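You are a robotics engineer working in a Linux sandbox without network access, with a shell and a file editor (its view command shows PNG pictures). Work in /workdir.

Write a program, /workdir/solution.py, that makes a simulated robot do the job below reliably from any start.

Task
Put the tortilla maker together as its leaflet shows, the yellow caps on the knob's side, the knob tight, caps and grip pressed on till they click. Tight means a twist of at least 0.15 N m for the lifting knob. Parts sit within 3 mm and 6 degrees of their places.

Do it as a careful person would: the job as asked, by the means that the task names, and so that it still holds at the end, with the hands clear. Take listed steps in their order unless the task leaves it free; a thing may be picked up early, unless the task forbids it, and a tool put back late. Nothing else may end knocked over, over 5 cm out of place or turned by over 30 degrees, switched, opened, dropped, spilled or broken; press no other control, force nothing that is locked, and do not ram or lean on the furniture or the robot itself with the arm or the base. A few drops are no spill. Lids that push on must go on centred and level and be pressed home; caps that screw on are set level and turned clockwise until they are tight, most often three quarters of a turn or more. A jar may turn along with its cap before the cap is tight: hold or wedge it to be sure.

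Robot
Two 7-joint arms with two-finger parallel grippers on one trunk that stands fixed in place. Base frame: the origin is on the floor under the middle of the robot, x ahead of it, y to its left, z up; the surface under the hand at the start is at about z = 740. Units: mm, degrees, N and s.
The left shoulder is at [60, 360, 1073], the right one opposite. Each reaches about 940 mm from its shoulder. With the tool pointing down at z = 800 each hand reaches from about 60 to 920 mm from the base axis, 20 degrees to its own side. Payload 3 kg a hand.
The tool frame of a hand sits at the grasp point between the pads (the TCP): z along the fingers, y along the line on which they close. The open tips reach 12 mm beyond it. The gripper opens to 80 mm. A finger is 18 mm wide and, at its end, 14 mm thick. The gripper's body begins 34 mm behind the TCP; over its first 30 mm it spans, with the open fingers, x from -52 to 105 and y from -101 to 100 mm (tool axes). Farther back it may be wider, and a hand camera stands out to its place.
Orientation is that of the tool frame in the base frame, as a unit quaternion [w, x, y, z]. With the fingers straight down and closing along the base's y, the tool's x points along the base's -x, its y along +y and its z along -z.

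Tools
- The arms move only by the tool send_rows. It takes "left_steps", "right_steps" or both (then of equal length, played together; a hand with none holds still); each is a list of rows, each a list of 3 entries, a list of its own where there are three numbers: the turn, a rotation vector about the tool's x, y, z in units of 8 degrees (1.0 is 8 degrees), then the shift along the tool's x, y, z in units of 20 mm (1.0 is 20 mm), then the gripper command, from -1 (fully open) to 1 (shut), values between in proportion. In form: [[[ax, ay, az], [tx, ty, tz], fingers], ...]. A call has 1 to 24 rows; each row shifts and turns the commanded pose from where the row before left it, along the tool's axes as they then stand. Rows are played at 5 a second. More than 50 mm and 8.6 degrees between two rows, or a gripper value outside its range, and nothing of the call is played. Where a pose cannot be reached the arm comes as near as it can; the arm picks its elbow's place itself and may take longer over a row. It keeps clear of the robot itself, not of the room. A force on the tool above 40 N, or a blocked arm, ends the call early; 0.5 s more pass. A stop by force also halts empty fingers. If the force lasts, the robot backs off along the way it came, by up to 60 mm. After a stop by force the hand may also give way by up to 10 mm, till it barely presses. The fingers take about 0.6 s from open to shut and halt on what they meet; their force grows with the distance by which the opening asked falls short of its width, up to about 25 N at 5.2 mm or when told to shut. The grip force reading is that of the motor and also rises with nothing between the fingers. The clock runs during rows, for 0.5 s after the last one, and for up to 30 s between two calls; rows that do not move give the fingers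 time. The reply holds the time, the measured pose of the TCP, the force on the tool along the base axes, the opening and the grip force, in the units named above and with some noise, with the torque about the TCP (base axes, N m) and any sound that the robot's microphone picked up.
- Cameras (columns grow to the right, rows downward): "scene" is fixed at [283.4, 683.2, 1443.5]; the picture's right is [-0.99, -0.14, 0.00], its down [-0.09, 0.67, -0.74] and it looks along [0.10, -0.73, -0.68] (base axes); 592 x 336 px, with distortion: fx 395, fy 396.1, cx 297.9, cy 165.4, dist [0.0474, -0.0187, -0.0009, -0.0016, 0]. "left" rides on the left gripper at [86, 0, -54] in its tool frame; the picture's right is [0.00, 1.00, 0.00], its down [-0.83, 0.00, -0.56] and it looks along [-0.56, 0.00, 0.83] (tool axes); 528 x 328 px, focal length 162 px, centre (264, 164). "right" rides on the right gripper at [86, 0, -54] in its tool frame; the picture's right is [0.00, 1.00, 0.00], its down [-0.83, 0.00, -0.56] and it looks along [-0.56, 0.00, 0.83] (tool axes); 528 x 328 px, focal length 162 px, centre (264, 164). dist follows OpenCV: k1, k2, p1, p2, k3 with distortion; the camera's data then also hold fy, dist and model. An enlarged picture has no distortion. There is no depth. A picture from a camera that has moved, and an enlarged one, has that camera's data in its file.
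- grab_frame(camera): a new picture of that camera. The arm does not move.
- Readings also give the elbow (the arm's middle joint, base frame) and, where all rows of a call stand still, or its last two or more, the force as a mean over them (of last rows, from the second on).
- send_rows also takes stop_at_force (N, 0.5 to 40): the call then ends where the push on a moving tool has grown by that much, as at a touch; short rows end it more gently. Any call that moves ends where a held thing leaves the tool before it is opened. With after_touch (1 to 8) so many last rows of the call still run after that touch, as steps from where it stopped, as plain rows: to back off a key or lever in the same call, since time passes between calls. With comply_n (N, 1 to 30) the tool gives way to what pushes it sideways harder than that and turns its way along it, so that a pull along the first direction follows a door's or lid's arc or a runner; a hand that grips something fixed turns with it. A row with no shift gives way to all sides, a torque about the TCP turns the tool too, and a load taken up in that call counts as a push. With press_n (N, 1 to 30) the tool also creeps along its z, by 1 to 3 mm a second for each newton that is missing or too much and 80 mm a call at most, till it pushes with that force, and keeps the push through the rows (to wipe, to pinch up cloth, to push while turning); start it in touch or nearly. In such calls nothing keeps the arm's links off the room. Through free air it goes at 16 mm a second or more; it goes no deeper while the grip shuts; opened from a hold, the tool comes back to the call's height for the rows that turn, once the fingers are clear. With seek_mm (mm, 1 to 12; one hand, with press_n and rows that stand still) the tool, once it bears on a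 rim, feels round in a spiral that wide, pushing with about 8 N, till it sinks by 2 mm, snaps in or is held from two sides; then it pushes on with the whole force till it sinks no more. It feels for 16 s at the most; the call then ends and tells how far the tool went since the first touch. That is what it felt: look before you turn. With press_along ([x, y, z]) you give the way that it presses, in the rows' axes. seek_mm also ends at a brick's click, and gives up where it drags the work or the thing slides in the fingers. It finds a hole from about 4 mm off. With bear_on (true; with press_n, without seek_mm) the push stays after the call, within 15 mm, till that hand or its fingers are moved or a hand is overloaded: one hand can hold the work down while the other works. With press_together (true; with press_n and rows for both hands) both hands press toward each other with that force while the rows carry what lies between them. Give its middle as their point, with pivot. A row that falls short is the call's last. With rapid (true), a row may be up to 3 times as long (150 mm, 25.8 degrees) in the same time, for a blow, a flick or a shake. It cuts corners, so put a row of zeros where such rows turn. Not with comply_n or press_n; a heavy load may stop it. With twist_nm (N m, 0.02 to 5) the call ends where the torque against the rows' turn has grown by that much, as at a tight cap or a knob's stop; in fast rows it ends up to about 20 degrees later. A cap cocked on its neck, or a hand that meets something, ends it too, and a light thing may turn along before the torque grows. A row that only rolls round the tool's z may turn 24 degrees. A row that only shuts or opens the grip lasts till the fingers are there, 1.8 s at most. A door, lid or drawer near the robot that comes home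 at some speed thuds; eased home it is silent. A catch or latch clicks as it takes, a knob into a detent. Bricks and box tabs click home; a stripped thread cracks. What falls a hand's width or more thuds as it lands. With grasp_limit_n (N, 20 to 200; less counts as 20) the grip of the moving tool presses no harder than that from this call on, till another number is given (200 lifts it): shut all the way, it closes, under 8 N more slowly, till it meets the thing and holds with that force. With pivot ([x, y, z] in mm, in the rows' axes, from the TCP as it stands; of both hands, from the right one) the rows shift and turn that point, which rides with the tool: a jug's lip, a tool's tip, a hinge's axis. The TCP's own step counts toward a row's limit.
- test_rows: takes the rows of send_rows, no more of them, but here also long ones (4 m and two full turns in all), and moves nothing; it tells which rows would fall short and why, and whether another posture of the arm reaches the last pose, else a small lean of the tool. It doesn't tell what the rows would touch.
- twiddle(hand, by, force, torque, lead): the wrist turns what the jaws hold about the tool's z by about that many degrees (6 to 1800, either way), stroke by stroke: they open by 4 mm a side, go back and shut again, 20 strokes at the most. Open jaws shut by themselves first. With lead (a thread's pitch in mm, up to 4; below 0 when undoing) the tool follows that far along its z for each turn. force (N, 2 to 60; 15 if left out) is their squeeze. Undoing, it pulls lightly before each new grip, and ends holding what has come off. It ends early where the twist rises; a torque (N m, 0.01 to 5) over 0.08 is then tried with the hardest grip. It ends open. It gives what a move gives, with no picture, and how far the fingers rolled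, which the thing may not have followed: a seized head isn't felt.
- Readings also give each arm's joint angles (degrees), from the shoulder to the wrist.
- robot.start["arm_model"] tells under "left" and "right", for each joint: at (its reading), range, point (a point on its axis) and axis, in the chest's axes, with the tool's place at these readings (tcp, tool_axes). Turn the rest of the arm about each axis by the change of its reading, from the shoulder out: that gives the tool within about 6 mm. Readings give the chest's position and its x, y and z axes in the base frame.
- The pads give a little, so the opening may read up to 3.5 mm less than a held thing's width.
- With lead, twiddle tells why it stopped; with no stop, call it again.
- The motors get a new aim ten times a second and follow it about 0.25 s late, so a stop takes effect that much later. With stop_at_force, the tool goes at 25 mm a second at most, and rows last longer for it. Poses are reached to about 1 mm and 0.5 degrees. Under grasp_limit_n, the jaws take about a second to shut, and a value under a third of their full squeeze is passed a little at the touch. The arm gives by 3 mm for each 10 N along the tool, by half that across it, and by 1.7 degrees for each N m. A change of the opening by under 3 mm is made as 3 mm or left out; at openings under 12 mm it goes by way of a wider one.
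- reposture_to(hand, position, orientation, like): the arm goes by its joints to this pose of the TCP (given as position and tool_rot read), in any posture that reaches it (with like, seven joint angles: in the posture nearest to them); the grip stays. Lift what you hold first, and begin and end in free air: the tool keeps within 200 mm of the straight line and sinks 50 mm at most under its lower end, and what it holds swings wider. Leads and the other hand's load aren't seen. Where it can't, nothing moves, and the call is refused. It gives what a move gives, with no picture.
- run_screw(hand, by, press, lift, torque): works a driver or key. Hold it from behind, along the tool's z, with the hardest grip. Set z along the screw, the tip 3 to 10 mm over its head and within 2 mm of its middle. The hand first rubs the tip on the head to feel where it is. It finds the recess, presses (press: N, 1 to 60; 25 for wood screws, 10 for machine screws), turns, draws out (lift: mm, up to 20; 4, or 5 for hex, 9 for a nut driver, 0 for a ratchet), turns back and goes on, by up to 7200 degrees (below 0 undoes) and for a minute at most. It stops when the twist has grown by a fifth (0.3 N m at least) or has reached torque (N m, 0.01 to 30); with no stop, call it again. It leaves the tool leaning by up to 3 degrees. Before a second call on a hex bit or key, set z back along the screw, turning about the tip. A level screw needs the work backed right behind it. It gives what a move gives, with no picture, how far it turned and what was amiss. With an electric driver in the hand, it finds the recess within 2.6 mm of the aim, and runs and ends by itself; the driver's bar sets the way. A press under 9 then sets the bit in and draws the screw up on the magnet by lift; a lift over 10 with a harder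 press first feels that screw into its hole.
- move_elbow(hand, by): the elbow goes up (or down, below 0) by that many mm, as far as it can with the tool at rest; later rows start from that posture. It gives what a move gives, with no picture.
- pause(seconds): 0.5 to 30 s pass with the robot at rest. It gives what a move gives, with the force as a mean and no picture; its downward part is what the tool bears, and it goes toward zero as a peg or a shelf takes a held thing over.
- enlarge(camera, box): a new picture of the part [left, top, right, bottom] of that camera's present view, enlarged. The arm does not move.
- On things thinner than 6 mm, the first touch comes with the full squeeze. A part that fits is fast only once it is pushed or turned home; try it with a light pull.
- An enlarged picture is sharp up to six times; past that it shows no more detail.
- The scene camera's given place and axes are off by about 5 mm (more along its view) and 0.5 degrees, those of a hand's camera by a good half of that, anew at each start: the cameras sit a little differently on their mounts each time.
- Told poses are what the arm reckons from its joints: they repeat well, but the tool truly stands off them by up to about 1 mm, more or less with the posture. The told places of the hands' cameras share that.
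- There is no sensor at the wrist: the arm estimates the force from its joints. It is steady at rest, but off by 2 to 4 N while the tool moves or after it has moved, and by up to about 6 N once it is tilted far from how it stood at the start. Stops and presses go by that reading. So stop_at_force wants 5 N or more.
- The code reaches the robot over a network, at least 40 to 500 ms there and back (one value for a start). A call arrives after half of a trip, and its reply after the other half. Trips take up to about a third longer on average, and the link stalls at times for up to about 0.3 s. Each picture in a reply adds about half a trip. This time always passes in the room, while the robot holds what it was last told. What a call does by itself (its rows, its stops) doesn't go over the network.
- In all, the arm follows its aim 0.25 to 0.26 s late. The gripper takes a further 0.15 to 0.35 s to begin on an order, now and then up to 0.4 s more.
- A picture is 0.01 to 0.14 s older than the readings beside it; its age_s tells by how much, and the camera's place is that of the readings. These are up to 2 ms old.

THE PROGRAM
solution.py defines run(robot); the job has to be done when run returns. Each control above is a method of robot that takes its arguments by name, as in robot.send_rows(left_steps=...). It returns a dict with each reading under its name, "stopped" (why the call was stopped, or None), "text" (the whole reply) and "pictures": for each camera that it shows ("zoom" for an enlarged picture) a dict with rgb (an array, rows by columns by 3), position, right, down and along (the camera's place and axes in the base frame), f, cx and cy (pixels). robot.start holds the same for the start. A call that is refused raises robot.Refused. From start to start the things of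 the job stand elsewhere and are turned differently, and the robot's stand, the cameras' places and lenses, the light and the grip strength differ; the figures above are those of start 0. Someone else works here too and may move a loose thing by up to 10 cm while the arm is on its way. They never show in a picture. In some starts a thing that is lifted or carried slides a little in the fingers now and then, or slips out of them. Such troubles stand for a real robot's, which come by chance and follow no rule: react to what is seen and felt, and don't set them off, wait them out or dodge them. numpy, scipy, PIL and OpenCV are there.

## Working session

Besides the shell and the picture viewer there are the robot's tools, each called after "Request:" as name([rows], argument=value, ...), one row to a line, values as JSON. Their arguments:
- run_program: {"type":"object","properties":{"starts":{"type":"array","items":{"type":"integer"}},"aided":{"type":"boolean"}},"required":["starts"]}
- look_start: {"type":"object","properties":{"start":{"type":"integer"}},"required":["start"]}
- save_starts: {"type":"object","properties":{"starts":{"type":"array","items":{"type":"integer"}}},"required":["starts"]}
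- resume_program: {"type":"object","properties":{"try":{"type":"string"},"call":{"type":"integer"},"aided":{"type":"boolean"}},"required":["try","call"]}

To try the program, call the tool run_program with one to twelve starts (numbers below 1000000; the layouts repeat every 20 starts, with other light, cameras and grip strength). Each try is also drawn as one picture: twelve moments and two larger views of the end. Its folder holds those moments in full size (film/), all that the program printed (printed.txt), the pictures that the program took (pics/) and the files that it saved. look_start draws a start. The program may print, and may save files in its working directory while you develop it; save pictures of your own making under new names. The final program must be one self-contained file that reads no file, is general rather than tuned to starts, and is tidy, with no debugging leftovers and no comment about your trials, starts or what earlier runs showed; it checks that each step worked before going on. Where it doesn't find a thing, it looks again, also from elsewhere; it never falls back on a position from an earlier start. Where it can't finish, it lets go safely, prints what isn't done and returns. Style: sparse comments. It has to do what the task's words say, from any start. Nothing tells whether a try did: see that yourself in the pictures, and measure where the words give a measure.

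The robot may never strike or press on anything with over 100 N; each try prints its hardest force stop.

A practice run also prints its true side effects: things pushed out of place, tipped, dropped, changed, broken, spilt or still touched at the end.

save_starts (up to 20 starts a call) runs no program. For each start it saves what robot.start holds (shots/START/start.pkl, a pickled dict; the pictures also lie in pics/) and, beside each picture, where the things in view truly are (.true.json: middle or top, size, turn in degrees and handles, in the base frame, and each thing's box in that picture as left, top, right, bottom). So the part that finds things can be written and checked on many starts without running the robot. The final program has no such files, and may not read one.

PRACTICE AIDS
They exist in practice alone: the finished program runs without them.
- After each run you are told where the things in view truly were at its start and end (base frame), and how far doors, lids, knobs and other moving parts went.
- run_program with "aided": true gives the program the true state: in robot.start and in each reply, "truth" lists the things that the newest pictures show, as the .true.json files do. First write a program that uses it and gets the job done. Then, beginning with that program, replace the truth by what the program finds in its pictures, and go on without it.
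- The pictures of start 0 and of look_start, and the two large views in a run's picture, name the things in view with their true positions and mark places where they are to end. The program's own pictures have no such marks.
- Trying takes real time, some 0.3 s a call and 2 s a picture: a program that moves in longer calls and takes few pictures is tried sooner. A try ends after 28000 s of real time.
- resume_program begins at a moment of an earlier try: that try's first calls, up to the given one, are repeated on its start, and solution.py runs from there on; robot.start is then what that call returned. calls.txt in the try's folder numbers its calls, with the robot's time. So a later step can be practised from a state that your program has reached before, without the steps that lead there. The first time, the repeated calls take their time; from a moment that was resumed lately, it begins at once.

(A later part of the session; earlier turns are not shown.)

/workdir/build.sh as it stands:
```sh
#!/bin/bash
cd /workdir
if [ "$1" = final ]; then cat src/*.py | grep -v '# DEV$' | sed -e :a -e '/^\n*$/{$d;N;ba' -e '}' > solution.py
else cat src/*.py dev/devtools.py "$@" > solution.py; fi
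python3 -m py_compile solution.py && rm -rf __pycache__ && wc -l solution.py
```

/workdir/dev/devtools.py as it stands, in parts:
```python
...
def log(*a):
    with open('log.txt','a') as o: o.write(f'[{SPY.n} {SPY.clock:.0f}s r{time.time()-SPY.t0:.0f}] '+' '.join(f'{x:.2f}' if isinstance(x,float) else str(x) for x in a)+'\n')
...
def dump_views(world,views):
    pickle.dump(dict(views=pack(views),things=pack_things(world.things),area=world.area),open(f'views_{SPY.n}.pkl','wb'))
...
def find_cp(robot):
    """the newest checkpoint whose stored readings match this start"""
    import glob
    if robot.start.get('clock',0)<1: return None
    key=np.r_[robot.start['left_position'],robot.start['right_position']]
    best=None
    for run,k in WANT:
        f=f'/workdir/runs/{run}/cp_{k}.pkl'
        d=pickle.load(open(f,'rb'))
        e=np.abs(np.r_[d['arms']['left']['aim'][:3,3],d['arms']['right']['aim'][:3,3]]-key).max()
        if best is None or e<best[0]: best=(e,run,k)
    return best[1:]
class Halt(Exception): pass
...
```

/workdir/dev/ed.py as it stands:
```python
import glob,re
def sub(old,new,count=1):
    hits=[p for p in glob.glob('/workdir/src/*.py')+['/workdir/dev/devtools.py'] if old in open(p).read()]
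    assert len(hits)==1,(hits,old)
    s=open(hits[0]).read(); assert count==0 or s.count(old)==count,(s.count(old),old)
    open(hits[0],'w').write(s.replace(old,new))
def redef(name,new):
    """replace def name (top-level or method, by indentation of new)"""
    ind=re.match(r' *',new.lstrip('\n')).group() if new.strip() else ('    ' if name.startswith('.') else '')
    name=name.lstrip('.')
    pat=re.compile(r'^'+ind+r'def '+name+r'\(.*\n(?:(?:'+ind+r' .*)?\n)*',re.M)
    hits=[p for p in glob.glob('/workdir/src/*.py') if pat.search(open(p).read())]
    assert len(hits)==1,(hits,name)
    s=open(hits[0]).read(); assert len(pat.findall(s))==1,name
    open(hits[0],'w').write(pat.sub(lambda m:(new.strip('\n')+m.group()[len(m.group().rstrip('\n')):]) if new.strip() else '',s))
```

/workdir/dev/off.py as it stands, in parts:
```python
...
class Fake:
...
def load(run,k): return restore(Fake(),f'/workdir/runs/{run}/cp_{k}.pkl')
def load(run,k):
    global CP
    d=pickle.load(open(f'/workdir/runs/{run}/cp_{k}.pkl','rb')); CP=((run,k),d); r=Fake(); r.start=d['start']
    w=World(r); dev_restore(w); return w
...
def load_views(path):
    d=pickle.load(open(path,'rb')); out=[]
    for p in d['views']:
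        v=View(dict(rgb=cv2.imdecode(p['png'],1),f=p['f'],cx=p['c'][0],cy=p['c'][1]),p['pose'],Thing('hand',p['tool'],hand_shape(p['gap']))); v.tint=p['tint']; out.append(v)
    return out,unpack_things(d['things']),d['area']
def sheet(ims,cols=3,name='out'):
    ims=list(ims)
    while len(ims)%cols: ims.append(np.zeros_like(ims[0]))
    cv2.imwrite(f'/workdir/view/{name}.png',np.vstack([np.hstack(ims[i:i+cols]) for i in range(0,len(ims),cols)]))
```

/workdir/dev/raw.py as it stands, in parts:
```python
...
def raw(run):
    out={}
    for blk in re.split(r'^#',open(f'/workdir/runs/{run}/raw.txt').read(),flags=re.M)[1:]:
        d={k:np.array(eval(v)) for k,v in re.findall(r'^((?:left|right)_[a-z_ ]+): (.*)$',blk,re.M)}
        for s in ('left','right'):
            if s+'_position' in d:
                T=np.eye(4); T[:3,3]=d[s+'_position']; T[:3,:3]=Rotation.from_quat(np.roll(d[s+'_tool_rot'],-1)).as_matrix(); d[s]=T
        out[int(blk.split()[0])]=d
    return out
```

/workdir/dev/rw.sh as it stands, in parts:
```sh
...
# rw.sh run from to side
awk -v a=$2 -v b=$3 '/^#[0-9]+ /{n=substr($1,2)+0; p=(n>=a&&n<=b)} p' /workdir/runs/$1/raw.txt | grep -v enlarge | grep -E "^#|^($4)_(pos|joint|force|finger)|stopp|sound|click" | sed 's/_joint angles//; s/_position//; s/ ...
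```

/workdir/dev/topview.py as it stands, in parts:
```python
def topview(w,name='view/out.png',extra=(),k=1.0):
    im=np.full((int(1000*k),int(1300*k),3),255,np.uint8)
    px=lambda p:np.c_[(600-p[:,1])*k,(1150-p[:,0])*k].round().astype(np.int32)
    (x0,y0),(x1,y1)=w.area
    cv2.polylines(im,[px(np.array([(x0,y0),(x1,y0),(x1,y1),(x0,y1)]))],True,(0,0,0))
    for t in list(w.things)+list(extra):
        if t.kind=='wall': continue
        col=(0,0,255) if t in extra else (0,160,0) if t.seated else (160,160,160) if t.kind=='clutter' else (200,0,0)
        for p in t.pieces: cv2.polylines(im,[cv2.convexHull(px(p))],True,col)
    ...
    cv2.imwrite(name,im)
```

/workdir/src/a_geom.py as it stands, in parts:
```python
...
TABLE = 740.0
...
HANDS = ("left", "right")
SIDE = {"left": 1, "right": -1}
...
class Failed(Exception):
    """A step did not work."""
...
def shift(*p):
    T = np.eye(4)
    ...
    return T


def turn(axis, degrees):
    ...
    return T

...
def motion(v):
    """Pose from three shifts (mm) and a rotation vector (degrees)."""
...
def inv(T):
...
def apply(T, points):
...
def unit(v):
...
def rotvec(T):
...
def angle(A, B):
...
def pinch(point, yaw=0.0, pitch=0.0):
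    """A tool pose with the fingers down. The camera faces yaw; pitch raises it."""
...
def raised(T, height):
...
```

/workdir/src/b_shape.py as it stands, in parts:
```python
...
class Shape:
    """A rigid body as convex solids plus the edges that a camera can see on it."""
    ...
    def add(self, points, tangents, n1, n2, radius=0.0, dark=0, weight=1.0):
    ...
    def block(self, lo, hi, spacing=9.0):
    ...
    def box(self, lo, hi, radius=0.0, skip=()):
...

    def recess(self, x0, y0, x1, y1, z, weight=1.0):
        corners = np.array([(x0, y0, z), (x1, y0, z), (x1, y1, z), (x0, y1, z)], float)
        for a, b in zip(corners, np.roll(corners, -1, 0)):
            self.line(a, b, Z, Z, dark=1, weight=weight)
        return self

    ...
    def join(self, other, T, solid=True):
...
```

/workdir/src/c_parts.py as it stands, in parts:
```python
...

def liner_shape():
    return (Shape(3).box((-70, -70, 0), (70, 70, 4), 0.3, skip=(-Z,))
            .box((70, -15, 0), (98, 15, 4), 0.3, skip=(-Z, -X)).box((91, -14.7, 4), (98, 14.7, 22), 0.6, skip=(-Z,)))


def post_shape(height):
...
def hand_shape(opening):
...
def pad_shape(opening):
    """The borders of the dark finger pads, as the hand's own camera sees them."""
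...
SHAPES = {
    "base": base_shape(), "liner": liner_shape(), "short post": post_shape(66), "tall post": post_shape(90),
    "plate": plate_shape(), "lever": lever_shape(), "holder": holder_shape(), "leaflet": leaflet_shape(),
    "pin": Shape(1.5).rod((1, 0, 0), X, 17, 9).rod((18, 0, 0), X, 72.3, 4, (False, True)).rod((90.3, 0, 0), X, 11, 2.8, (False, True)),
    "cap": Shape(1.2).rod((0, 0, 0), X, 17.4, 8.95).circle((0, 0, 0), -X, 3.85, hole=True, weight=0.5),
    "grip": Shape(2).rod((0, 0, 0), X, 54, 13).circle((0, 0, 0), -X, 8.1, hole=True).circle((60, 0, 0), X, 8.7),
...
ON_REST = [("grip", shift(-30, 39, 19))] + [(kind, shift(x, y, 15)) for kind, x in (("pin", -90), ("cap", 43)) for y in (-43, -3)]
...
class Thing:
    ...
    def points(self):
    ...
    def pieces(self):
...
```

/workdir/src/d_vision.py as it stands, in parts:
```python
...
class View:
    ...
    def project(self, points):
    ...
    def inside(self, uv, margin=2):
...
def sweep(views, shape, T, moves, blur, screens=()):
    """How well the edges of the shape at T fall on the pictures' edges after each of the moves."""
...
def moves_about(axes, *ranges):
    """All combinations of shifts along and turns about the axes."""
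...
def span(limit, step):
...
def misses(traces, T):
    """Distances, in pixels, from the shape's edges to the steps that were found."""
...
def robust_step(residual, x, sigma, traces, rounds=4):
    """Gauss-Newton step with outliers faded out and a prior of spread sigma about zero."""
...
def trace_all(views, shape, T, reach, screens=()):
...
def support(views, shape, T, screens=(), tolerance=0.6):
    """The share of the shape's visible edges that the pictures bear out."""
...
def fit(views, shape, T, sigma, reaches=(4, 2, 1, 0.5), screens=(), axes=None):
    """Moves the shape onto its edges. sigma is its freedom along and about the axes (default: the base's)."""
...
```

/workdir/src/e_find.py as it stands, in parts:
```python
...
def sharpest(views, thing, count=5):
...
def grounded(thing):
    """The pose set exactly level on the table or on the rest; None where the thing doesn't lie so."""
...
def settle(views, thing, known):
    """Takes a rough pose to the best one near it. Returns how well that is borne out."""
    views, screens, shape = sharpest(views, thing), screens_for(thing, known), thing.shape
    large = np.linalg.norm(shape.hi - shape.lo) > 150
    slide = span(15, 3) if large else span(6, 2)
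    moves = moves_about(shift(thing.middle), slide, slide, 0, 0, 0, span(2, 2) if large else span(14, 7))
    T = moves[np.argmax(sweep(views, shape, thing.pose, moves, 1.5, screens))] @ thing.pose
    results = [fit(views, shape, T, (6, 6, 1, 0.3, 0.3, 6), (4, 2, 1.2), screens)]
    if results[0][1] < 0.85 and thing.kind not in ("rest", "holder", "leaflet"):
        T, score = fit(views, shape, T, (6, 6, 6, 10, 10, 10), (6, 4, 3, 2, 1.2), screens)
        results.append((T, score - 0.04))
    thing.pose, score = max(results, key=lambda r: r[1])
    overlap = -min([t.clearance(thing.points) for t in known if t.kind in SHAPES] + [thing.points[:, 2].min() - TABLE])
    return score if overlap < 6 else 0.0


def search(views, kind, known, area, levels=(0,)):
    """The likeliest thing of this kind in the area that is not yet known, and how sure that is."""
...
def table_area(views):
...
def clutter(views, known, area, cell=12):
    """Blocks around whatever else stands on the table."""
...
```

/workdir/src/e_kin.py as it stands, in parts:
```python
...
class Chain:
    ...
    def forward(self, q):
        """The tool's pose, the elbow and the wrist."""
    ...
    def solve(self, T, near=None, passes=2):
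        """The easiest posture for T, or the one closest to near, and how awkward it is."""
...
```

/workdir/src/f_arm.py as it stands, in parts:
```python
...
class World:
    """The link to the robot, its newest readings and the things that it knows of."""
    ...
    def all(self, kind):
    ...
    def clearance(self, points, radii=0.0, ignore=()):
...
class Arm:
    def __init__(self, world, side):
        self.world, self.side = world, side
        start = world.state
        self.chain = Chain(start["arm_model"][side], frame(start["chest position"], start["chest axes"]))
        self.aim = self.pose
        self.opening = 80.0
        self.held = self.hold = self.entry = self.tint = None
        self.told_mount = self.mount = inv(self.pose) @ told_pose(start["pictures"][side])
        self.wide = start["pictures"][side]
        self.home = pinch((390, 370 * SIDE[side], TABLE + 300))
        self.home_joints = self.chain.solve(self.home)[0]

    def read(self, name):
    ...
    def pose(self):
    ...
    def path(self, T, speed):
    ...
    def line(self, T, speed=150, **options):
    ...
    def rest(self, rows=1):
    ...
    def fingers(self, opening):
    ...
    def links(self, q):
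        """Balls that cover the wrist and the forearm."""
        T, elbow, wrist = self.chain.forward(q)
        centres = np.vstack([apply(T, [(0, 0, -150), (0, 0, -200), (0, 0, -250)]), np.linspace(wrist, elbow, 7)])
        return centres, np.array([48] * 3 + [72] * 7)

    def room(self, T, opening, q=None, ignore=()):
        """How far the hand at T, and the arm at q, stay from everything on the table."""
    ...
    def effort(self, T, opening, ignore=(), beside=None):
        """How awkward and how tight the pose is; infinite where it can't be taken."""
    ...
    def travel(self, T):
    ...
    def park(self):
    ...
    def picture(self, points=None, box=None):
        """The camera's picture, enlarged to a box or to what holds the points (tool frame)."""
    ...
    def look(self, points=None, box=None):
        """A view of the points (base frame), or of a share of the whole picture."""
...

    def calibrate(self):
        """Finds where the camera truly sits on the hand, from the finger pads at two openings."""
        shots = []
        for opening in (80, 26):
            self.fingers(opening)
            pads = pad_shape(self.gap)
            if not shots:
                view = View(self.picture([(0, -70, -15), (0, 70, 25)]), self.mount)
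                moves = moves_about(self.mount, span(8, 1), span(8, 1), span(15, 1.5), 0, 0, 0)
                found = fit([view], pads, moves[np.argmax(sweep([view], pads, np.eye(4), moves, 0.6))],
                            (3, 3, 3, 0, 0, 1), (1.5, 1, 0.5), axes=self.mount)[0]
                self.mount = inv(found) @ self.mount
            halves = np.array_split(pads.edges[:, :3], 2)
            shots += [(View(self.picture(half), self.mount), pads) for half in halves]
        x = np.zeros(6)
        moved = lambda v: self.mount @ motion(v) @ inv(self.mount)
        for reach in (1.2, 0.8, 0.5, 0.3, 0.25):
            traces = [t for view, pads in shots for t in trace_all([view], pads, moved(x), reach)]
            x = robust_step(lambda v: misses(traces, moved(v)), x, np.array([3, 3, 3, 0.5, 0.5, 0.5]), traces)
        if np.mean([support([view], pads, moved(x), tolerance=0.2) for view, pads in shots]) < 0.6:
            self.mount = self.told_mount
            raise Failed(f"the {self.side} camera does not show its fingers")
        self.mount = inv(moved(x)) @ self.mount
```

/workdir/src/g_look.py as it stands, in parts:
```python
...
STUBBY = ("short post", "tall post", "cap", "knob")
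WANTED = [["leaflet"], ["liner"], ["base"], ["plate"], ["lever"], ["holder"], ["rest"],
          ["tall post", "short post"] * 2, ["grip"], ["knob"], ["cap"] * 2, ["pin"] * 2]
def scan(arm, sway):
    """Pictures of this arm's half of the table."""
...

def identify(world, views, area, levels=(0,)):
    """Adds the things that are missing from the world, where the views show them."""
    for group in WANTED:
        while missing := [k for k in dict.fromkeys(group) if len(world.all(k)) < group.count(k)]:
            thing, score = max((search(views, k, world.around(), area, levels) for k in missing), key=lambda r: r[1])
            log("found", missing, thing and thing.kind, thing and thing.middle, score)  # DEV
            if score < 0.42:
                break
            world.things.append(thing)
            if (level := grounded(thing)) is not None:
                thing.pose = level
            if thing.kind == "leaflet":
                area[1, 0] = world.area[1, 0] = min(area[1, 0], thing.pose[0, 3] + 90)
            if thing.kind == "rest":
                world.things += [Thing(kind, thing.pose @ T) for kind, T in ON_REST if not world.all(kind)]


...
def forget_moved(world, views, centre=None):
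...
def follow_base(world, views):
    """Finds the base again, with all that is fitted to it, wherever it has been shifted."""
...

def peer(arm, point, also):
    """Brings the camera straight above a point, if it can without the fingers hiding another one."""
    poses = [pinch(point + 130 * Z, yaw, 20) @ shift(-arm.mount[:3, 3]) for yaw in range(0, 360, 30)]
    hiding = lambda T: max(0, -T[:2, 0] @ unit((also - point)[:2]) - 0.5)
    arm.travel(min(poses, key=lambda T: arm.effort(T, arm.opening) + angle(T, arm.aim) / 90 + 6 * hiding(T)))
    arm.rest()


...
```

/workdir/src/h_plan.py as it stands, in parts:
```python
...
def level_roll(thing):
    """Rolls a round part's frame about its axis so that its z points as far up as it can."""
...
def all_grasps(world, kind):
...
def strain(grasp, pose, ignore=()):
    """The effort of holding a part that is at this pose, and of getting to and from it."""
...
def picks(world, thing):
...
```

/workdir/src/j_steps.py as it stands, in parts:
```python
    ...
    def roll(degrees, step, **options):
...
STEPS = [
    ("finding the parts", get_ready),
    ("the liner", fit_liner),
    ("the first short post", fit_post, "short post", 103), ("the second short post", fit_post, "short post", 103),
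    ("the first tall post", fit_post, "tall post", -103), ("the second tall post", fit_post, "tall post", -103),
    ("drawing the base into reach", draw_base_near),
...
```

View /workdir/view/out.png

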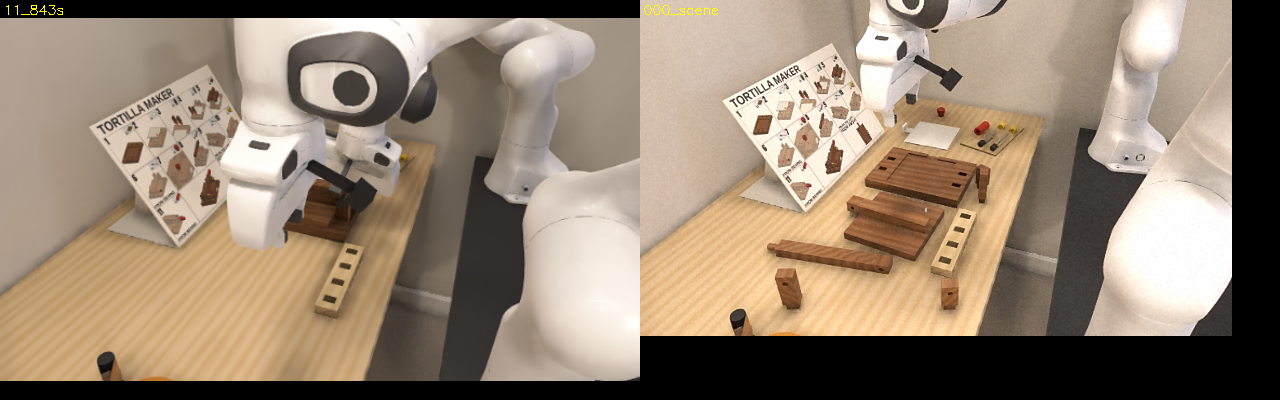

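```bash
cd /workdir/dev && cat > /tmp/e.py <<'E'
from ed import *
redef('calibrate','''
    def calibrate(self):
        """Finds where the camera truly sits on the hand, from the finger pads at two openings."""
        self.mount, self.pad_shots = self.told_mount, []
        for opening in (80, 26):
            self.fingers(opening)
            pads = pad_shape(self.gap)
            if not self.pad_shots:
                view = View(self.picture([(0, -70, -15), (0, 70, 25)]), self.mount)
                moves = moves_about(self.mount, span(8, 1), span(8, 1), span(15, 1.5), 0, 0, 0)
                found = fit([view], pads, moves[np.argmax(sweep([view], pads, np.eye(4), moves, 0.6))],
                            (3, 3, 3, 0, 0, 1), (1.5, 1, 0.5), axes=self.mount)[0]
                self.mount = inv(found) @ self.mount
            halves = np.array_split(pads.edges[:, :3], 2)
            self.pad_shots += [(View(self.picture(half), self.mount), pads) for half in halves]
        self.fit_mount()

    def fit_mount(self, views=(), thing=None):
        """Fits the camera's place to the pads, and its aim to views of one thing from several sides."""
        shots = self.pad_shots + [(view, thing.shape) for view in views]

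        def placed(view, v):
            in_tool = inv(view.hand.pose) @ thing.pose @ motion(v[6:]) if view.hand else np.eye(4)
            return view.pose @ inv(self.mount @ motion(v)) @ in_tool

        x, sigma = np.zeros(12), np.array([3, 3, 3, 0.5, 0.5, 0.5, 9, 9, 9, 0.01, 0.01, 3])
        for reach in (1.2, 0.8, 0.5, 0.3, 0.25):
            traces = [{**t, "weight": t["weight"] * (0.1 if view.hand else 1)} for view, shape in shots
                      for t in trace_all([view], shape, placed(view, x), reach * (5 if view.hand else 1))]
            x = robust_step(lambda v: np.concatenate([misses([t], placed(t["view"], v)) for t in traces]), x, sigma, traces)
        score = np.mean([support([view], pads, placed(view, x), tolerance=0.2) for view, pads in self.pad_shots])
        log("mount", self.side, x, score, thing and (thing.pose @ motion(x[6:]))[:3, 3], [round(support([v], thing.shape, placed(v, x)), 2) for v in views])  # DEV
        if score < 0.6:
            raise Failed(f"the {self.side} camera does not show its fingers")
        self.mount = self.mount @ motion(x)
''')
sub('''        self.wide = start["pictures"][side]
''','''        self.wide, self.pad_shots = start["pictures"][side], []
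''')
sub('''    def recess(self''','''    def sheet(self, lo, hi, sides):
        """A thin block, of whose two close edges on each side only the outer one counts."""
        middle, half = np.add(lo, hi) / 2, np.subtract(hi, lo) / 2
        for side, s in itertools.product(sides, (-1, 1)):
            c, along, facing = middle + (side + s * Z) * half, np.cross(Z, side) * half, 0.12 * Z - s * side
            self.line(c - along, c + along, facing, facing)
        return self.block(lo, hi)

    def recess(self''')
redef('liner_shape','''
def liner_shape():
    return (Shape(3).sheet((-70, -70, 0), (70, 70, 4), (X, Y, -X, -Y)).sheet((70, -15, 0), (98, 15, 4), (Y, -Y))
            .box((91, -14.7, 4), (98, 14.7, 22), 0.6, skip=(-Z,)))
''')
sub('''    results = [fit(views, shape, T, (6, 6, 1, 0.3, 0.3, 6), (4, 2, 1.2), screens)]''','''    results = [fit(views, shape, T, (6, 6, 0, 0, 0, 6), (4, 2, 1.2), screens)]''')
sub('''    thing.pose, score = max(results, key=lambda r: r[1])
    overlap = -min([t.clearance(thing.points) for t in known if t.kind in SHAPES] + [thing.points[:, 2].min() - TABLE])
    return score if overlap < 6 else 0.0
''','''    room = lambda points: min([t.clearance(points) for t in known if t.kind in SHAPES] + [points[:, 2].min() - TABLE])
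    thing.pose, score = max([(T, score * (room(apply(T, shape.skin)) > -6)) for T, score in results], key=lambda r: r[1])
    return score
''')
redef('identify','''
def identify(world, views, groups, levels=(0,)):
    """Adds the things that are missing from the world, where the views show them."""
    for group in groups:
        while missing := [k for k in dict.fromkeys(group) if len(world.all(k)) < group.count(k)]:
            thing, score = max((search(views, k, world.around(), world.area, levels) for k in missing), key=lambda r: r[1])
            log("found", missing, thing and thing.kind, thing and thing.middle, score)  # DEV
            if score < 0.42:
                break
            world.things.append(thing)
            if (level := grounded(thing)) is not None:
                thing.pose = level
            if thing.kind == "leaflet":
                world.area[1, 0] = min(world.area[1, 0], thing.pose[0, 3] + 90)
            if thing.kind == "rest":
                world.things += [Thing(kind, thing.pose @ T) for kind, T in ON_REST if not world.all(kind)]
''')
redef('survey','''
def above(arm, point, height):
    """Poses that put the camera straight above a point."""
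    return [pinch(point + height * Z, yaw, 20) @ shift(-arm.mount[:3, 3]) for yaw in range(0, 360, 30)]


def sight_in(arm, views):
    """Corrects the camera's aim, and these views of it, by looking at the base from all round."""
    base, around = arm.world.base, []
    poses = [T for T in above(arm, base.middle - 40 * X, 290)[::2] if arm.effort(T, arm.opening) < 9]
    for T in sorted(poses, key=lambda T: arm.chain.solve(T)[0][6]):
        arm.travel(T)
        arm.rest()
        around.append(arm.look(base.points))
    arm.park()
    arm.fit_mount(around + sharpest(views, base, 4), base)
    for view in views:
        view.pose = view.hand.pose @ arm.mount


def survey(world, sway=0):
    for arm in world.arms.values():
        arm.park()
    scans = {arm: scan(arm, sway) for arm in world.arms.values()}
    views = sum(scans.values(), [])
    world.things = [t for t in world.things if t.kind != "clutter"]
    if world.all("base"):
        forget_moved(world, views)
    else:
        world.area = table_area(views) + [(8, 8), (0, 0)]
        world.things = [Thing("wall", shift(0, world.area[0, 1], 0), Shape().block((-400, -300, 0), (1500, -33, 2000), 2000))]
        identify(world, views, WANTED[:2])
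        for arm, own_views in scans.items() if world.all("base") else ():
            sight_in(arm, own_views)
    dump_views(world, views)  # DEV
    if not world.all("base"):
        raise Failed("the base is nowhere to be seen")
    follow_base(world, views)
    identify(world, views, WANTED)
    identify(world, views, WANTED, (6, 22, 44))
    world.things += clutter(views, world.around(), world.area)
    missing = [kind for group in WANTED[1:] for kind in group if len(world.all(kind)) < group.count(kind)]
    if missing:
        raise Failed(f"the {missing[0]} is nowhere to be seen")
''')
sub('[["leaflet"], ["liner"], ["base"],','[["leaflet"], ["base"], ["liner"],')
redef('peer','''
def peer(arm, point, also):
    """Brings the camera straight above a point, if it can without the fingers hiding another one."""
    hiding = lambda T: max(0, -T[:2, 0] @ unit((also - point)[:2]) - 0.5)
    arm.travel(min(above(arm, point, 130), key=lambda T: arm.effort(T, arm.opening) + angle(T, arm.aim) / 90 + 6 * hiding(T)))
    arm.rest()
''')
sub('np.array([48] * 3 + [72] * 7)','np.array([48] * 3 + [72] * 6 + [105])')
E
python3 /tmp/e.py 2>&1 || PYTHONPATH=. python3 /tmp/e.py; cd ..; cat > dev/x_s.py <<'E'
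STOP=True
WANT=[]
_run=run
def halt(world): raise Halt()
STEPS[1]=("halt",halt)
def run(robot):
    try: _run(robot)
    except Halt: pass
    except Exception as e:
        log(traceback.format_exc()); print('CRASH',repr(e)[:100])
E
./build.sh dev/x_s.py
```

```text
Traceback (most recent call last):
  File "/tmp/e.py", line 1, in <module>
    from ed import *
ModuleNotFoundError: No module named 'ed'
2103 solution.py
```

Request:
run_program(starts=[5,18,0])

```text
start 5: the program ran to its end; ended at 89 s after 90 calls; force stops 0; side effects: none; picture: runs/033_start5/film.png
truly, at the start (base frame, mm): tortilla maker base middle [727.0, -55.0, 752.0], turned 90.0 degrees; press liner middle [755.0, -258.0, 751.0], turned 153.0 degrees; short press post middle [602.0, 132.0, 755.0], turned -98.0 degrees; short press post middle [484.0, -81.0, 773.0], turned -72.0 degrees; tall press post middle [537.0, -81.0, 785.0], turned -28.0 degrees; tall press post middle [621.0, 284.0, 785.0], turned 9.0 degrees; pressing plate middle [744.0, 137.0, 762.0], turned -87.0 degrees; press lever middle [796.0, 298.0, 751.0], turned -83.0 degrees; hinge pin middle [492.0, -253.0, 755.0], turned 12.0 degrees; hinge pin middle [531.0, -245.0, 755.0], turned 12.0 degrees; lifting knob middle [668.0, -405.0, 754.0], turned 125.0 degrees; pin cap middle [509.0, -342.0, 755.0], turned 12.0 degrees; pin cap middle [548.0, -333.0, 755.0], turned 12.0 degrees; lever grip middle [579.0, -274.0, 759.0], turned 12.0 degrees; pin rest middle [541.0, -282.0, 747.0], turned -78.0 degrees; post holder middle [523.0, 129.0, 750.0], turned -104.0 degrees
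truly, at the end (base frame, mm): tortilla maker base middle [727.0, -55.0, 752.0], turned 90.0 degrees; press liner middle [755.0, -258.0, 751.0], turned 153.0 degrees; short press post middle [602.0, 132.0, 755.0], turned -98.0 degrees; short press post middle [484.0, -81.0, 773.0], turned -72.0 degrees; tall press post middle [537.0, -81.0, 785.0], turned -28.0 degrees; tall press post middle [621.0, 284.0, 785.0], turned 9.0 degrees; pressing plate middle [744.0, 137.0, 762.0], turned -87.0 degrees; press lever middle [796.0, 298.0, 751.0], turned -83.0 degrees; hinge pin middle [492.0, -253.0, 755.0], turned 12.0 degrees; hinge pin middle [531.0, -245.0, 755.0], turned 12.0 degrees; lifting knob middle [668.0, -405.0, 754.0], turned 125.0 degrees; pin cap middle [509.0, -342.0, 755.0], turned 12.0 degrees; pin cap middle [548.0, -333.0, 755.0], turned 12.0 degrees; lever grip middle [579.0, -274.0, 759.0], turned 12.0 degrees; pin rest middle [541.0, -282.0, 747.0], turned -78.0 degrees; post holder middle [523.0, 129.0, 750.0], turned -104.0 degrees

start 18: the program ran to its end; ended at 84 s after 96 calls; force stops 0; side effects: none; picture: runs/033_start18/film.png
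truly, at the start (base frame, mm): tortilla maker base middle [631.0, -56.0, 752.0], turned 92.0 degrees; press liner middle [741.0, -256.0, 751.0], turned -82.0 degrees; short press post middle [465.0, 102.0, 773.0], turned -131.0 degrees; short press post middle [775.0, 356.0, 773.0], turned 178.0 degrees; tall press post middle [807.0, -115.0, 785.0], turned -144.0 degrees; tall press post middle [472.0, 225.0, 785.0], turned 157.0 degrees; pressing plate middle [691.0, 166.0, 762.0], turned -94.0 degrees; press lever middle [699.0, 287.0, 751.0], turned -90.0 degrees; hinge pin middle [515.0, -246.0, 755.0], turned 9.0 degrees; hinge pin middle [555.0, -240.0, 755.0], turned 9.0 degrees; lifting knob middle [686.0, -414.0, 754.0], turned -32.0 degrees; pin cap middle [527.0, -335.0, 755.0], turned 8.0 degrees; pin cap middle [567.0, -330.0, 755.0], turned 8.0 degrees; lever grip middle [601.0, -272.0, 759.0], turned 8.0 degrees; post holder middle [530.0, 147.0, 750.0], turned -90.0 degrees; pin rest middle [563.0, -278.0, 747.0], turned -82.0 degrees
truly, at the end (base frame, mm): tortilla maker base middle [631.0, -56.0, 752.0], turned 92.0 degrees; press liner middle [741.0, -256.0, 751.0], turned -82.0 degrees; short press post middle [465.0, 102.0, 773.0], turned -131.0 degrees; short press post middle [775.0, 356.0, 773.0], turned 178.0 degrees; tall press post middle [807.0, -115.0, 785.0], turned -144.0 degrees; tall press post middle [472.0, 225.0, 785.0], turned 157.0 degrees; pressing plate middle [691.0, 166.0, 762.0], turned -94.0 degrees; press lever middle [699.0, 287.0, 751.0], turned -90.0 degrees; hinge pin middle [515.0, -246.0, 755.0], turned 9.0 degrees; hinge pin middle [555.0, -240.0, 755.0], turned 9.0 degrees; lifting knob middle [686.0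, -414.0, 754.0], turned -32.0 degrees; pin cap middle [527.0, -335.0, 755.0], turned 8.0 degrees; pin cap middle [567.0, -330.0, 755.0], turned 8.0 degrees; lever grip middle [601.0, -272.0, 759.0], turned 8.0 degrees; pin rest middle [563.0, -278.0, 747.0], turned -82.0 degrees; post holder middle [530.0, 147.0, 750.0], turned -90.0 degrees

start 0: the program ran to its end; ended at 84 s after 99 calls; force stops 0; side effects: none; picture: runs/033_start0/film.png
truly, at the start (base frame, mm): tortilla maker base middle [455.0, -65.0, 752.0], turned -90.0 degrees; press liner middle [485.0, -307.0, 751.0], turned 86.0 degrees; short press post middle [302.0, 307.0, 773.0], turned 173.0 degrees; short press post middle [275.0, -84.0, 773.0], turned 129.0 degrees; tall press post middle [257.0, 96.0, 785.0], turned -10.0 degrees; tall press post middle [672.0, 70.0, 785.0], turned -20.0 degrees; pressing plate middle [496.0, 143.0, 762.0], turned -90.0 degrees; press lever middle [542.0, 279.0, 751.0], turned -100.0 degrees; hinge pin middle [283.0, -242.0, 755.0], turned -4.0 degrees; hinge pin middle [323.0, -245.0, 755.0], turned -4.0 degrees; lifting knob middle [332.0, -429.0, 754.0], turned 81.0 degrees; pin cap middle [274.0, -332.0, 755.0], turned -5.0 degrees; pin cap middle [314.0, -335.0, 755.0], turned -5.0 degrees; lever grip middle [361.0, -287.0, 759.0], turned -5.0 degrees; pin rest middle [322.0, -284.0, 747.0], turned -95.0 degrees; post holder middle [330.0, 147.0, 750.0], turned -90.0 degrees
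truly, at the end (base frame, mm): tortilla maker base middle [455.0, -65.0, 752.0], turned -90.0 degrees; press liner middle [485.0, -307.0, 751.0], turned 86.0 degrees; short press post middle [302.0, 307.0, 773.0], turned 173.0 degrees; short press post middle [275.0, -84.0, 773.0], turned 129.0 degrees; tall press post middle [257.0, 96.0, 785.0], turned -10.0 degrees; tall press post middle [672.0, 70.0, 785.0], turned -20.0 degrees; pressing plate middle [496.0, 143.0, 762.0], turned -90.0 degrees; press lever middle [542.0, 279.0, 751.0], turned -100.0 degrees; hinge pin middle [283.0, -242.0, 755.0], turned -4.0 degrees; hinge pin middle [323.0, -245.0, 755.0], turned -4.0 degrees; lifting knob middle [332.0, -429.0, 754.0], turned 81.0 degrees; pin cap middle [274.0, -332.0, 755.0], turned -5.0 degrees; pin cap middle [314.0, -335.0, 755.0], turned -5.0 degrees; lever grip middle [361.0, -287.0, 759.0], turned -5.0 degrees; pin rest middle [322.0, -284.0, 747.0], turned -95.0 degrees; red tape gun middle [455.0, 517.0, 769.0], turned 5.0 degrees
```

```bash
cd /workdir && for s in 5 18 0; do grep -E "mount|found|follow|FAIL" runs/033_start$s/log.txt | sed 's/found \[[^]]*\]//' | cut -c1-200; done
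```

```text
[7 4s r6] mount left [ 0.19  0.17 -0.02  0.1  -0.09 -0.01  0.    0.    0.    0.    0.    0.  ] 0.95 None []
[14 8s r12] mount right [0.   0.19 0.12 0.07 0.02 0.05 0.   0.   0.   0.   0.   0.  ] 0.97 None []
[64 43s r55]  leaflet [ 966.45 -124.1   870.1 ] 0.80
[64 43s r58]  base [727.4  -54.36 750.56] 0.87
[77 68s r79] mount left [-0.06 -0.09  0.04 -0.06  0.04  0.02 -0.75 -0.21 -0.29 -0.    0.    0.06] 0.95 [727.19 -53.61 739.21] [0.95, 0.95, 0.96, 0.95, 0.95, 0.96, 0.89, 0.9]
[90 89s r96] mount right [-0.04  0.35 -0.16  0.2   0.02 -0.    0.25 -0.93 -0.58 -0.    0.   -0.09] 0.97 [726.47 -54.61 738.92] [0.93, 0.95, 0.94, 0.94, 0.87, 0.93, 0.91, 0.89]
[90 89s r96] follow_base 0.84 0.84 0.16
[90 89s r100]  liner [ 753.78 -257.23  751.  ] 0.86
[90 89s r106]  plate [743.59 138.04 760.81] 0.85
[90 89s r107]  lever [794.72 299.75 749.47] 0.90
[90 89s r107]  holder [522.81 130.17 750.5 ] 0.92
[90 89s r108]  rest [ 541.05 -281.05  747.5 ] 0.53
[90 89s r112]  short post [601.64 132.84 755.  ] 0.90
[90 89s r120]  short post [483.9 -80.3 773. ] 0.86
[90 89s r125]  tall post [620.08 285.03 784.26] 0.86
[90 89s r128]  tall post [536.76 -80.53 784.16] 0.77
[90 89s r130]  knob [ 668.07 -404.58  750.23] 0.74
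[7 4s r6] mount left [-0.3   0.71 -0.18  0.4   0.12 -0.09  0.    0.    0.    0.    0.    0.  ] 0.98 None []
[14 8s r12] mount right [ 0.56 -0.43  0.28 -0.28 -0.24  0.1   0.    0.    0.    0.    0.    0.  ] 0.93 None []
[64 39s r53]  leaflet [943.33 -78.01 870.1 ] 0.58
[64 39s r57]  base [631.71 -55.4  748.71] 0.74
[80 65s r79] mount left [ 0.03 -0.14  0.06 -0.09 -0.03 -0.03 -0.6  -0.81  1.88  0.    0.    0.08] 0.98 [630.87 -54.83 738.59] [0.95, 0.94, 0.96, 0.95, 0.96, 0.94, 0.93, 0.92, 0.88]
[96 84s r95] mount right [-0.53  0.16 -0.06  0.09  0.23 -0.1   0.62 -1.03  2.29  0.   -0.    0.02] 0.99 [630.69 -56.05 739.01] [0.93, 0.96, 0.96, 0.95, 0.96, 0.96, 0.94, 0.93, 0.91]
[96 84s r95] follow_base 0.61 0.44 0.08
[96 84s r99]  liner [ 740.43 -256.29  751.  ] 0.83
[96 84s r101]  plate [690.99 166.96 760.31] 0.89
[96 84s r102]  lever [697.94 287.86 751.  ] 0.92
[96 84s r102]  holder [529.93 148.11 750.5 ] 0.84
[96 84s r103]  rest [ 562.88 -277.74  747.5 ] 0.61
[96 84s r107]  short post [464.94 102.12 771.4 ] 0.88
[96 84s r113]  tall post [471.5  225.39 785.  ] 0.87
[96 84s r120]  tall post [ 807.26 -114.63  783.07] 0.85
[96 84s r124]  short post [774.88 356.88 771.32] 0.84
[96 84s r127]  knob [ 686.02 -414.72  749.4 ] 0.76
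[7 4s r6] mount left [-0.35 -0.4   0.29 -0.25  0.15 -0.09  0.    0.    0.    0.    0.    0.  ] 0.99 None []
[14 8s r12] mount right [-0.75 -0.13  0.22 -0.14  0.32 -0.16  0.    0.    0.    0.    0.    0.  ] 0.99 None []
[64 38s r52]  leaflet [788.17 -40.39 870.1 ] 0.78
[64 38s r56]  base [455.87 -64.48 752.  ] 0.82
[83 66s r79] mount left [ 0.2   0.14 -0.06  0.08 -0.08  0.06  0.69 -0.47 -0.65  0.   -0.    0.01] 1.00 [455.4  -65.17 738.85] [0.98, 0.99, 0.99, 0.99, 0.99, 0.98, 0.98, 0.95, 0.96, 0.96]
[99 84s r96] mount right [ 0.08 -0.21  0.1  -0.14 -0.04  0.    0.7  -0.8  -1.04 -0.   -0.    0.01] 0.99 [455.08 -65.18 738.46] [0.98, 0.97, 0.94, 0.99, 0.99, 0.99, 0.98, 1.0, 0.94]
[99 84s r96] follow_base 0.86 0.74 0.04
[99 84s r100]  liner [ 485.51 -307.69  751.  ] 0.87
[99 84s r101]  plate [496.6  142.67 760.89] 0.90
[99 84s r103]  lever [542.73 278.25 751.  ] 0.95
[99 84s r103]  holder [330.53 145.77 750.5 ] 0.81
[99 84s r104]  rest [ 322.9  -283.02  747.5 ] 0.67
[99 84s r107]  short post [302.71 307.36 771.16] 0.91
[99 84s r114]  tall post [257.34  95.63 783.58] 0.87
[99 84s r121]  short post [275.67 -84.43 771.46] 0.82
[99 84s r125]  tall post [672.08  69.74 785.  ] 0.87
[99 84s r127]  knob [ 332.23 -427.74  752.  ] 0.86
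```

```bash
cd /workdir && cat > /tmp/t.py <<'E'
exec(open('dev/off.py').read())
for s in (18,5,0):
  views,things,area=load_views(glob.glob(f'runs/033_start{s}/views_*.pkl')[0])
  w=load(f'033_start{s}',1)
  for t in [w.all('lever')[0],w.all('liner')[0]]:
    o=[]
    for i,v in enumerate(views):
        if v.inside(v.project(t.points)).mean()>.6:
            U,sc=fit([v], t.shape, t.pose, (6, 6, 0, 0,0, 6), (6,4, 2, 1.2)); o.append(f"{'LR'[i//16]}{i//4%4}{(apply(U,t.shape.middle)-t.middle)[:2].round(1)}")
    print(s,t.kind,' '.join(o))
E
python3 /tmp/t.py
```

```text
18 lever L0[-0.4  0. ] L1[ 0.1 -0. ] L2[0.1 0.2] L3[ 0.1 -0.1] R0[-0.2 -2.1] R1[ 0.1 -1.7] R2[ 0.7 -1.9]
18 liner L0[ 3.2 -2.6] L1[ 3.5 -0.7] L2[ 1.2 -0.3] L2[ 0.5 -0.5] R0[1. 0.] R1[ 2.3 -1.4] R2[0.1 0.4] R2[-0.5  0.7] R3[0.7 0.3] R3[-0.3  0.2]
5 lever L0[-2.9 -0. ] L1[-0.5 -0.9] L2[-0.9 -0.4] L3[-0.9 -0.1] R0[-0.4 -3. ] R1[-1.2 -2.6] R2[-1.  -1.7]
5 liner L0[-0.2  0.7] L1[0.1 1.6] L2[3.4 0.6] L2[-0.3 -0.5] R0[-0.6  1.5] R1[ 1.2 -1.9] R2[ 0.7 -0.5] R2[-0.2 -0. ] R3[0.4 0.2] R3[-0.5 -0.7]
0 lever L0[0. 0.] L1[-0.1  0.2] L2[ 0.3 -0. ] L3[-0.   0.2] R0[-1.8 -2.1] R1[-0.8 -1.1] R2[ 0.4 -1.3]
0 liner L1[-0.3  1.2] L2[0.1 1.3] R0[0.3 0.2] R1[0.3 0.7] R2[-0.2  1.6] R3[0.2 0.1]
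```

```bash
cd /workdir && cat > dev/fw.py <<'E'
exec(open('/workdir/dev/off.py').read())
import sys; sys.path.insert(0,'/workdir/dev'); import layouts
KIND={'tortilla maker base':'base','press liner':'liner','short press post':'short post','tall press post':'tall post','pressing plate':'plate','press lever':'lever','lifting knob':'knob','pin rest':'rest','post holder':'holder','hinge pin':'pin','pin cap':'cap','lever grip':'grip'}
def world_of(s):
    fs=[f for f in sorted(glob.glob(f'/workdir/runs/*_start*/cp_1.pkl')) if int(f.split('_start')[1].split('/')[0])%20==s and int(f.split('/')[3][:3])>=32]
    if fs: w=load(fs[-1].split('/')[3],1)
    else:
        r=Fake(); r.start=pickle.load(open(f'/workdir/shots/{s}/start.pkl','rb')); w=World(r)
        for t in layouts.load(s):
            k=KIND.get(t['name'])
            if not k: continue
            mid={'grip':(30,0,0),'knob':(0,0,14)}.get(k,SHAPES[k].middle); R=np.eye(4)
            if 'post' in k and t['tilt']>45: R=turn(X,90) if t['centre'][2]>752 and t['tilt']==90 else turn(Y,t['tilt'])
            w.things.append(Thing(k,shift(t['centre'])@turn(Z,t['yaw']-(90 if k in('pin','cap','grip') else 0))@R@shift(-np.array(mid))))
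        front={0:708,1:855,2:891,3:667,4:742,5:887,6:764,7:867,8:1001,9:914,10:745,17:647,19:672}.get(s,w.base.pose[0,3]+200)
        w.things.append(Thing('leaflet',shift(front,-40,745)@turn(Y,30)))
        H=w.all('holder'); hx,hy=(H[0].pose[:2,3] if H else (280,147))
        w.area=np.array([(round((hx-130)/50)*50+28,round((hy-147)/50)*50-516),(front+90,520)])
        w.things.append(Thing("wall", shift(0, w.area[0, 1], 0), Shape().block((-400, -300, 0), (1500, -33, 2000), 2000)))
    return w
def put(arm,T,q=None):
    q=arm.chain.solve(T)[0] if q is None else q
    arm.aim=T; st=arm.world.state; st[arm.side+'_joint angles']=q; st[arm.side+'_position']=T[:3,3]; st[arm.side+'_tool_rot']=np.roll(Rotation.from_matrix(T[:3,:3]).as_quat(),1)
E
cat > /tmp/t.py <<'E'
exec(open('dev/fw.py').read())
for s in (3,4,0,18,17):
  w=world_of(s)
  for home,p in (((390,370,1040),0),((450,370,1200),0),((520,370,1250),-30)):
    for a in w.arms.values():
        a.home=pinch(np.array(home)*(1,SIDE[a.side],1),0,p); a.home_joints=a.chain.solve(a.home)[0]
    if s==3: print(a.home_joints,a.chain.forward(a.home_joints)[1:])
    o=''
    for k in ('pin','cap','knob','grip'):
      for t in w.all(k):
        g=picks(w,t); o+=f" {k}{t.middle[:2].round()}:"+'/'.join(f"{h[0]}{min([x.cost for x in g if x.arm.side==h]+[99]):.0f}" for h in HANDS)
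    print(s,o)
E
python3 /tmp/t.py
```

```text
[ -1.75 -38.07  -0.   158.86  -0.    59.22  -1.75] (array([ -69.89, -355.96, 1372.65]), array([ 302.12, -367.29, 1247.01]))
3  pin[ 336. -296.]:l8/r4 pin[ 376. -296.]:l8/r3 cap[ 336. -386.]:l99/r6 cap[ 376. -386.]:l99/r5 knob[ 272. -441.]:l9/r3 grip[ 418. -332.]:l99/r4
[ -1.53 -30.64   0.03 129.84   0.01  80.8   -1.5 ] (array([ -30.06, -357.48, 1386.94]), array([ 362.11, -367.67, 1407.01]))
3  pin[ 336. -296.]:l6/r4 pin[ 376. -296.]:l6/r3 cap[ 336. -386.]:l99/r6 cap[ 376. -386.]:l99/r5 knob[ 272. -441.]:l8/r3 grip[ 418. -332.]:l99/r4
[ -1.27 -34.74  -0.16 136.05   0.82  48.71  -1.8 ] (array([ -52.27, -357.67, 1379.71]), array([ 340.39, -367.21, 1385.34]))
3  pin[ 336. -296.]:l6/r4 pin[ 376. -296.]:l6/r3 cap[ 336. -386.]:l99/r6 cap[ 376. -386.]:l99/r5 knob[ 272. -441.]:l8/r3 grip[ 418. -332.]:l99/r4
4  pin[ 382. -294.]:l8/r3 pin[ 421. -304.]:l8/r3 cap[ 360. -381.]:l99/r7 cap[ 399. -391.]:l99/r4 knob[ 614. -420.]:l99/r1 grip[ 453. -349.]:l99/r4
4  pin[ 382. -294.]:l6/r3 pin[ 421. -304.]:l6/r3 cap[ 360. -381.]:l99/r7 cap[ 399. -391.]:l99/r4 knob[ 614. -420.]:l99/r1 grip[ 453. -349.]:l99/r4
4  pin[ 382. -294.]:l6/r3 pin[ 421. -304.]:l6/r3 cap[ 360. -381.]:l99/r7 cap[ 399. -391.]:l99/r4 knob[ 614. -420.]:l99/r1 grip[ 453. -349.]:l99/r4
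0  pin[ 284. -240.]:l6/r8 pin[ 323. -244.]:l6/r3 cap[ 275. -331.]:l99/r99 cap[ 315. -334.]:l99/r99 knob[ 332. -428.]:l13/r2 grip[ 362. -284.]:l99/r5
0  pin[ 284. -240.]:l6/r8 pin[ 323. -244.]:l5/r3 cap[ 275. -331.]:l9/r99 cap[ 315. -334.]:l10/r99 knob[ 332. -428.]:l9/r2 grip[ 362. -284.]:l8/r5
0  pin[ 284. -240.]:l6/r8 pin[ 323. -244.]:l5/r3 cap[ 275. -331.]:l9/r99 cap[ 315. -334.]:l10/r99 knob[ 332. -428.]:l9/r2 grip[ 362. -284.]:l8/r5
18  pin[ 515. -245.]:l5/r2 pin[ 555. -240.]:l5/r2 cap[ 527. -335.]:l99/r4 cap[ 567. -329.]:l99/r4 knob[ 686. -415.]:l99/r1 grip[ 601. -270.]:l99/r4
18  pin[ 515. -245.]:l5/r2 pin[ 555. -240.]:l5/r2 cap[ 527. -335.]:l99/r4 cap[ 567. -329.]:l99/r4 knob[ 686. -415.]:l99/r1 grip[ 601. -270.]:l99/r4
18  pin[ 515. -245.]:l5/r2 pin[ 555. -240.]:l5/r2 cap[ 527. -335.]:l99/r4 cap[ 567. -329.]:l99/r4 knob[ 686. -415.]:l99/r1 grip[ 601. -270.]:l99/r4
17  pin[ 293. -265.]:l6/r5 pin[ 333. -270.]:l6/r3 cap[ 281. -355.]:l99/r99 cap[ 321. -360.]:l99/r8 knob[ 230. -164.]:l3/r3 grip[ 369. -310.]:l99/r5
17  pin[ 293. -265.]:l5/r5 pin[ 333. -270.]:l5/r3 cap[ 281. -355.]:l10/r99 cap[ 321. -360.]:l10/r8 knob[ 230. -164.]:l3/r3 grip[ 369. -310.]:l8/r5
17  pin[ 293. -265.]:l5/r5 pin[ 333. -270.]:l5/r3 cap[ 281. -355.]:l10/r99 cap[ 321. -360.]:l10/r8 knob[ 230. -164.]:l3/r3 grip[ 369. -310.]:l8/r5
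```

```bash
cd /workdir && cat > /tmp/t.py <<'E'
exec(open('dev/fw.py').read())
np.set_printoptions(precision=0)
w=world_of(0); a=w.arms['right']
for p in ((275,-331),(323,-244),(400,-300),(430,-5),(550,-50)):
  for yaw in (90,0,-90,180):
    T=pinch((*p,760),yaw); q,c=a.chain.solve(T)
    print(p,yaw,q,round(c,1),q is not None and a.chain.forward(q)[1],round(a.effort(raised(T,100),26),1))
t=w.all('cap')[0]; level_roll(t)
for g in all_grasps(w,'cap'):
    if g.arm is a and abs(g.tool[2,3]-6)<1.3:
        T=t.pose@g.tool; q,c=a.chain.solve(T); pieces=hand_shape(24).pieces
        print(rotvec(g.tool),q,round(c,1),[round(w.clearance(p,r),1) for p,r in ((apply(T, np.vstack(pieces[:6])), 0), (apply(T, np.vstack(pieces[6:])), 2))],q is not None and round(w.clearance(*a.links(q))), strain(g,t.pose))
E
python3 /tmp/t.py
```

```text
(275, -331) 90 None inf False inf
(275, -331) 0 None inf False inf
(275, -331) -90 None inf False inf
(275, -331) 180 None inf False inf
(323, -244) 90 [  38.   17.    3.  163.   75.   -1. -124.] 0.8 [ 193. -251. 1351.] 5.2
(323, -244) 0 [ 38.  17.   3. 163.  75.  -1. -34.] 0.8 [ 193. -251. 1351.] 5.2
(323, -244) -90 [ 38.  17.   3. 163.  75.  -1.  56.] 0.8 [ 193. -251. 1351.] 5.2
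(323, -244) 180 [ 10.  17.  -3. 163. -75.  -1. -98.] 0.8 [ 230. -335. 1351.] inf
(400, -300) 90 [ 10.  17.  -0. 162.   0.   0. -80.] 0.0 [ 230. -330. 1350.] 0.8
(400, -300) 0 [ 10.  17.  -0. 162.   0.   0.  10.] 0.0 [ 230. -330. 1350.] 0.8
(400, -300) -90 [ 12.  17.  -0. 162.   8.   0.  94.] 0.0 [ 229. -324. 1350.] 0.9
(400, -300) 180 [  10.   17.   -0.  162.    0.    0. -170.] 0.0 [ 230. -330. 1350.] 0.8
(430, -5) 90 [ 44.  30.  -0. 132.   0.  18. -46.] 0.0 [ 225. -202. 1307.] 0.2
(430, -5) 0 [ 44.  30.   0. 132.  -0.  18.  44.] 0.0 [ 225. -202. 1307.] 0.2
(430, -5) -90 [ 84.  37. -35. 129.  49.  27. 100.] 1.1 [ 132. -120. 1283.] 2.4
(430, -5) 180 [  44.   30.    0.  132.   -0.   18. -136.] 0.0 [ 225. -202. 1307.] 0.2
(550, -50) 90 [ 32.  36.  -0. 119.   0.  25. -58.] 0.0 [ 274. -224. 1279.] 0.2
(550, -50) 0 [ 32.  36.   0. 119.  -0.  25.  32.] 0.0 [ 274. -225. 1279.] 0.2
(550, -50) -90 [ 61.  41. -27. 117.  36.  31.  98.] 0.7 [ 220. -148. 1263.] 1.4
(550, -50) 180 [  32.   36.    0.  119.   -0.   25. -148.] 0.0 [ 274. -224. 1279.] 0.2
[-177.    0.   31.] [  -5.   11.   13.  169.  105.   18. -182.] 3.0 [-0.5, 22.9] 40 inf
[-179.    0.   16.] None inf [-0.3, 24.4] False inf
[-180.    0.    0.] None inf [-0.5, 21.5] False inf
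[179.  -0.  16.] [  46.   20.   -7.  166.  105.   -5. -151.] 1.8 [-0.5, 17.4] 40 inf
[177.  -0.  31.] [ -2.  10.   5. 170. -83.  21.   2.] 2.8 [-0.5, 12.3] 40 inf
```

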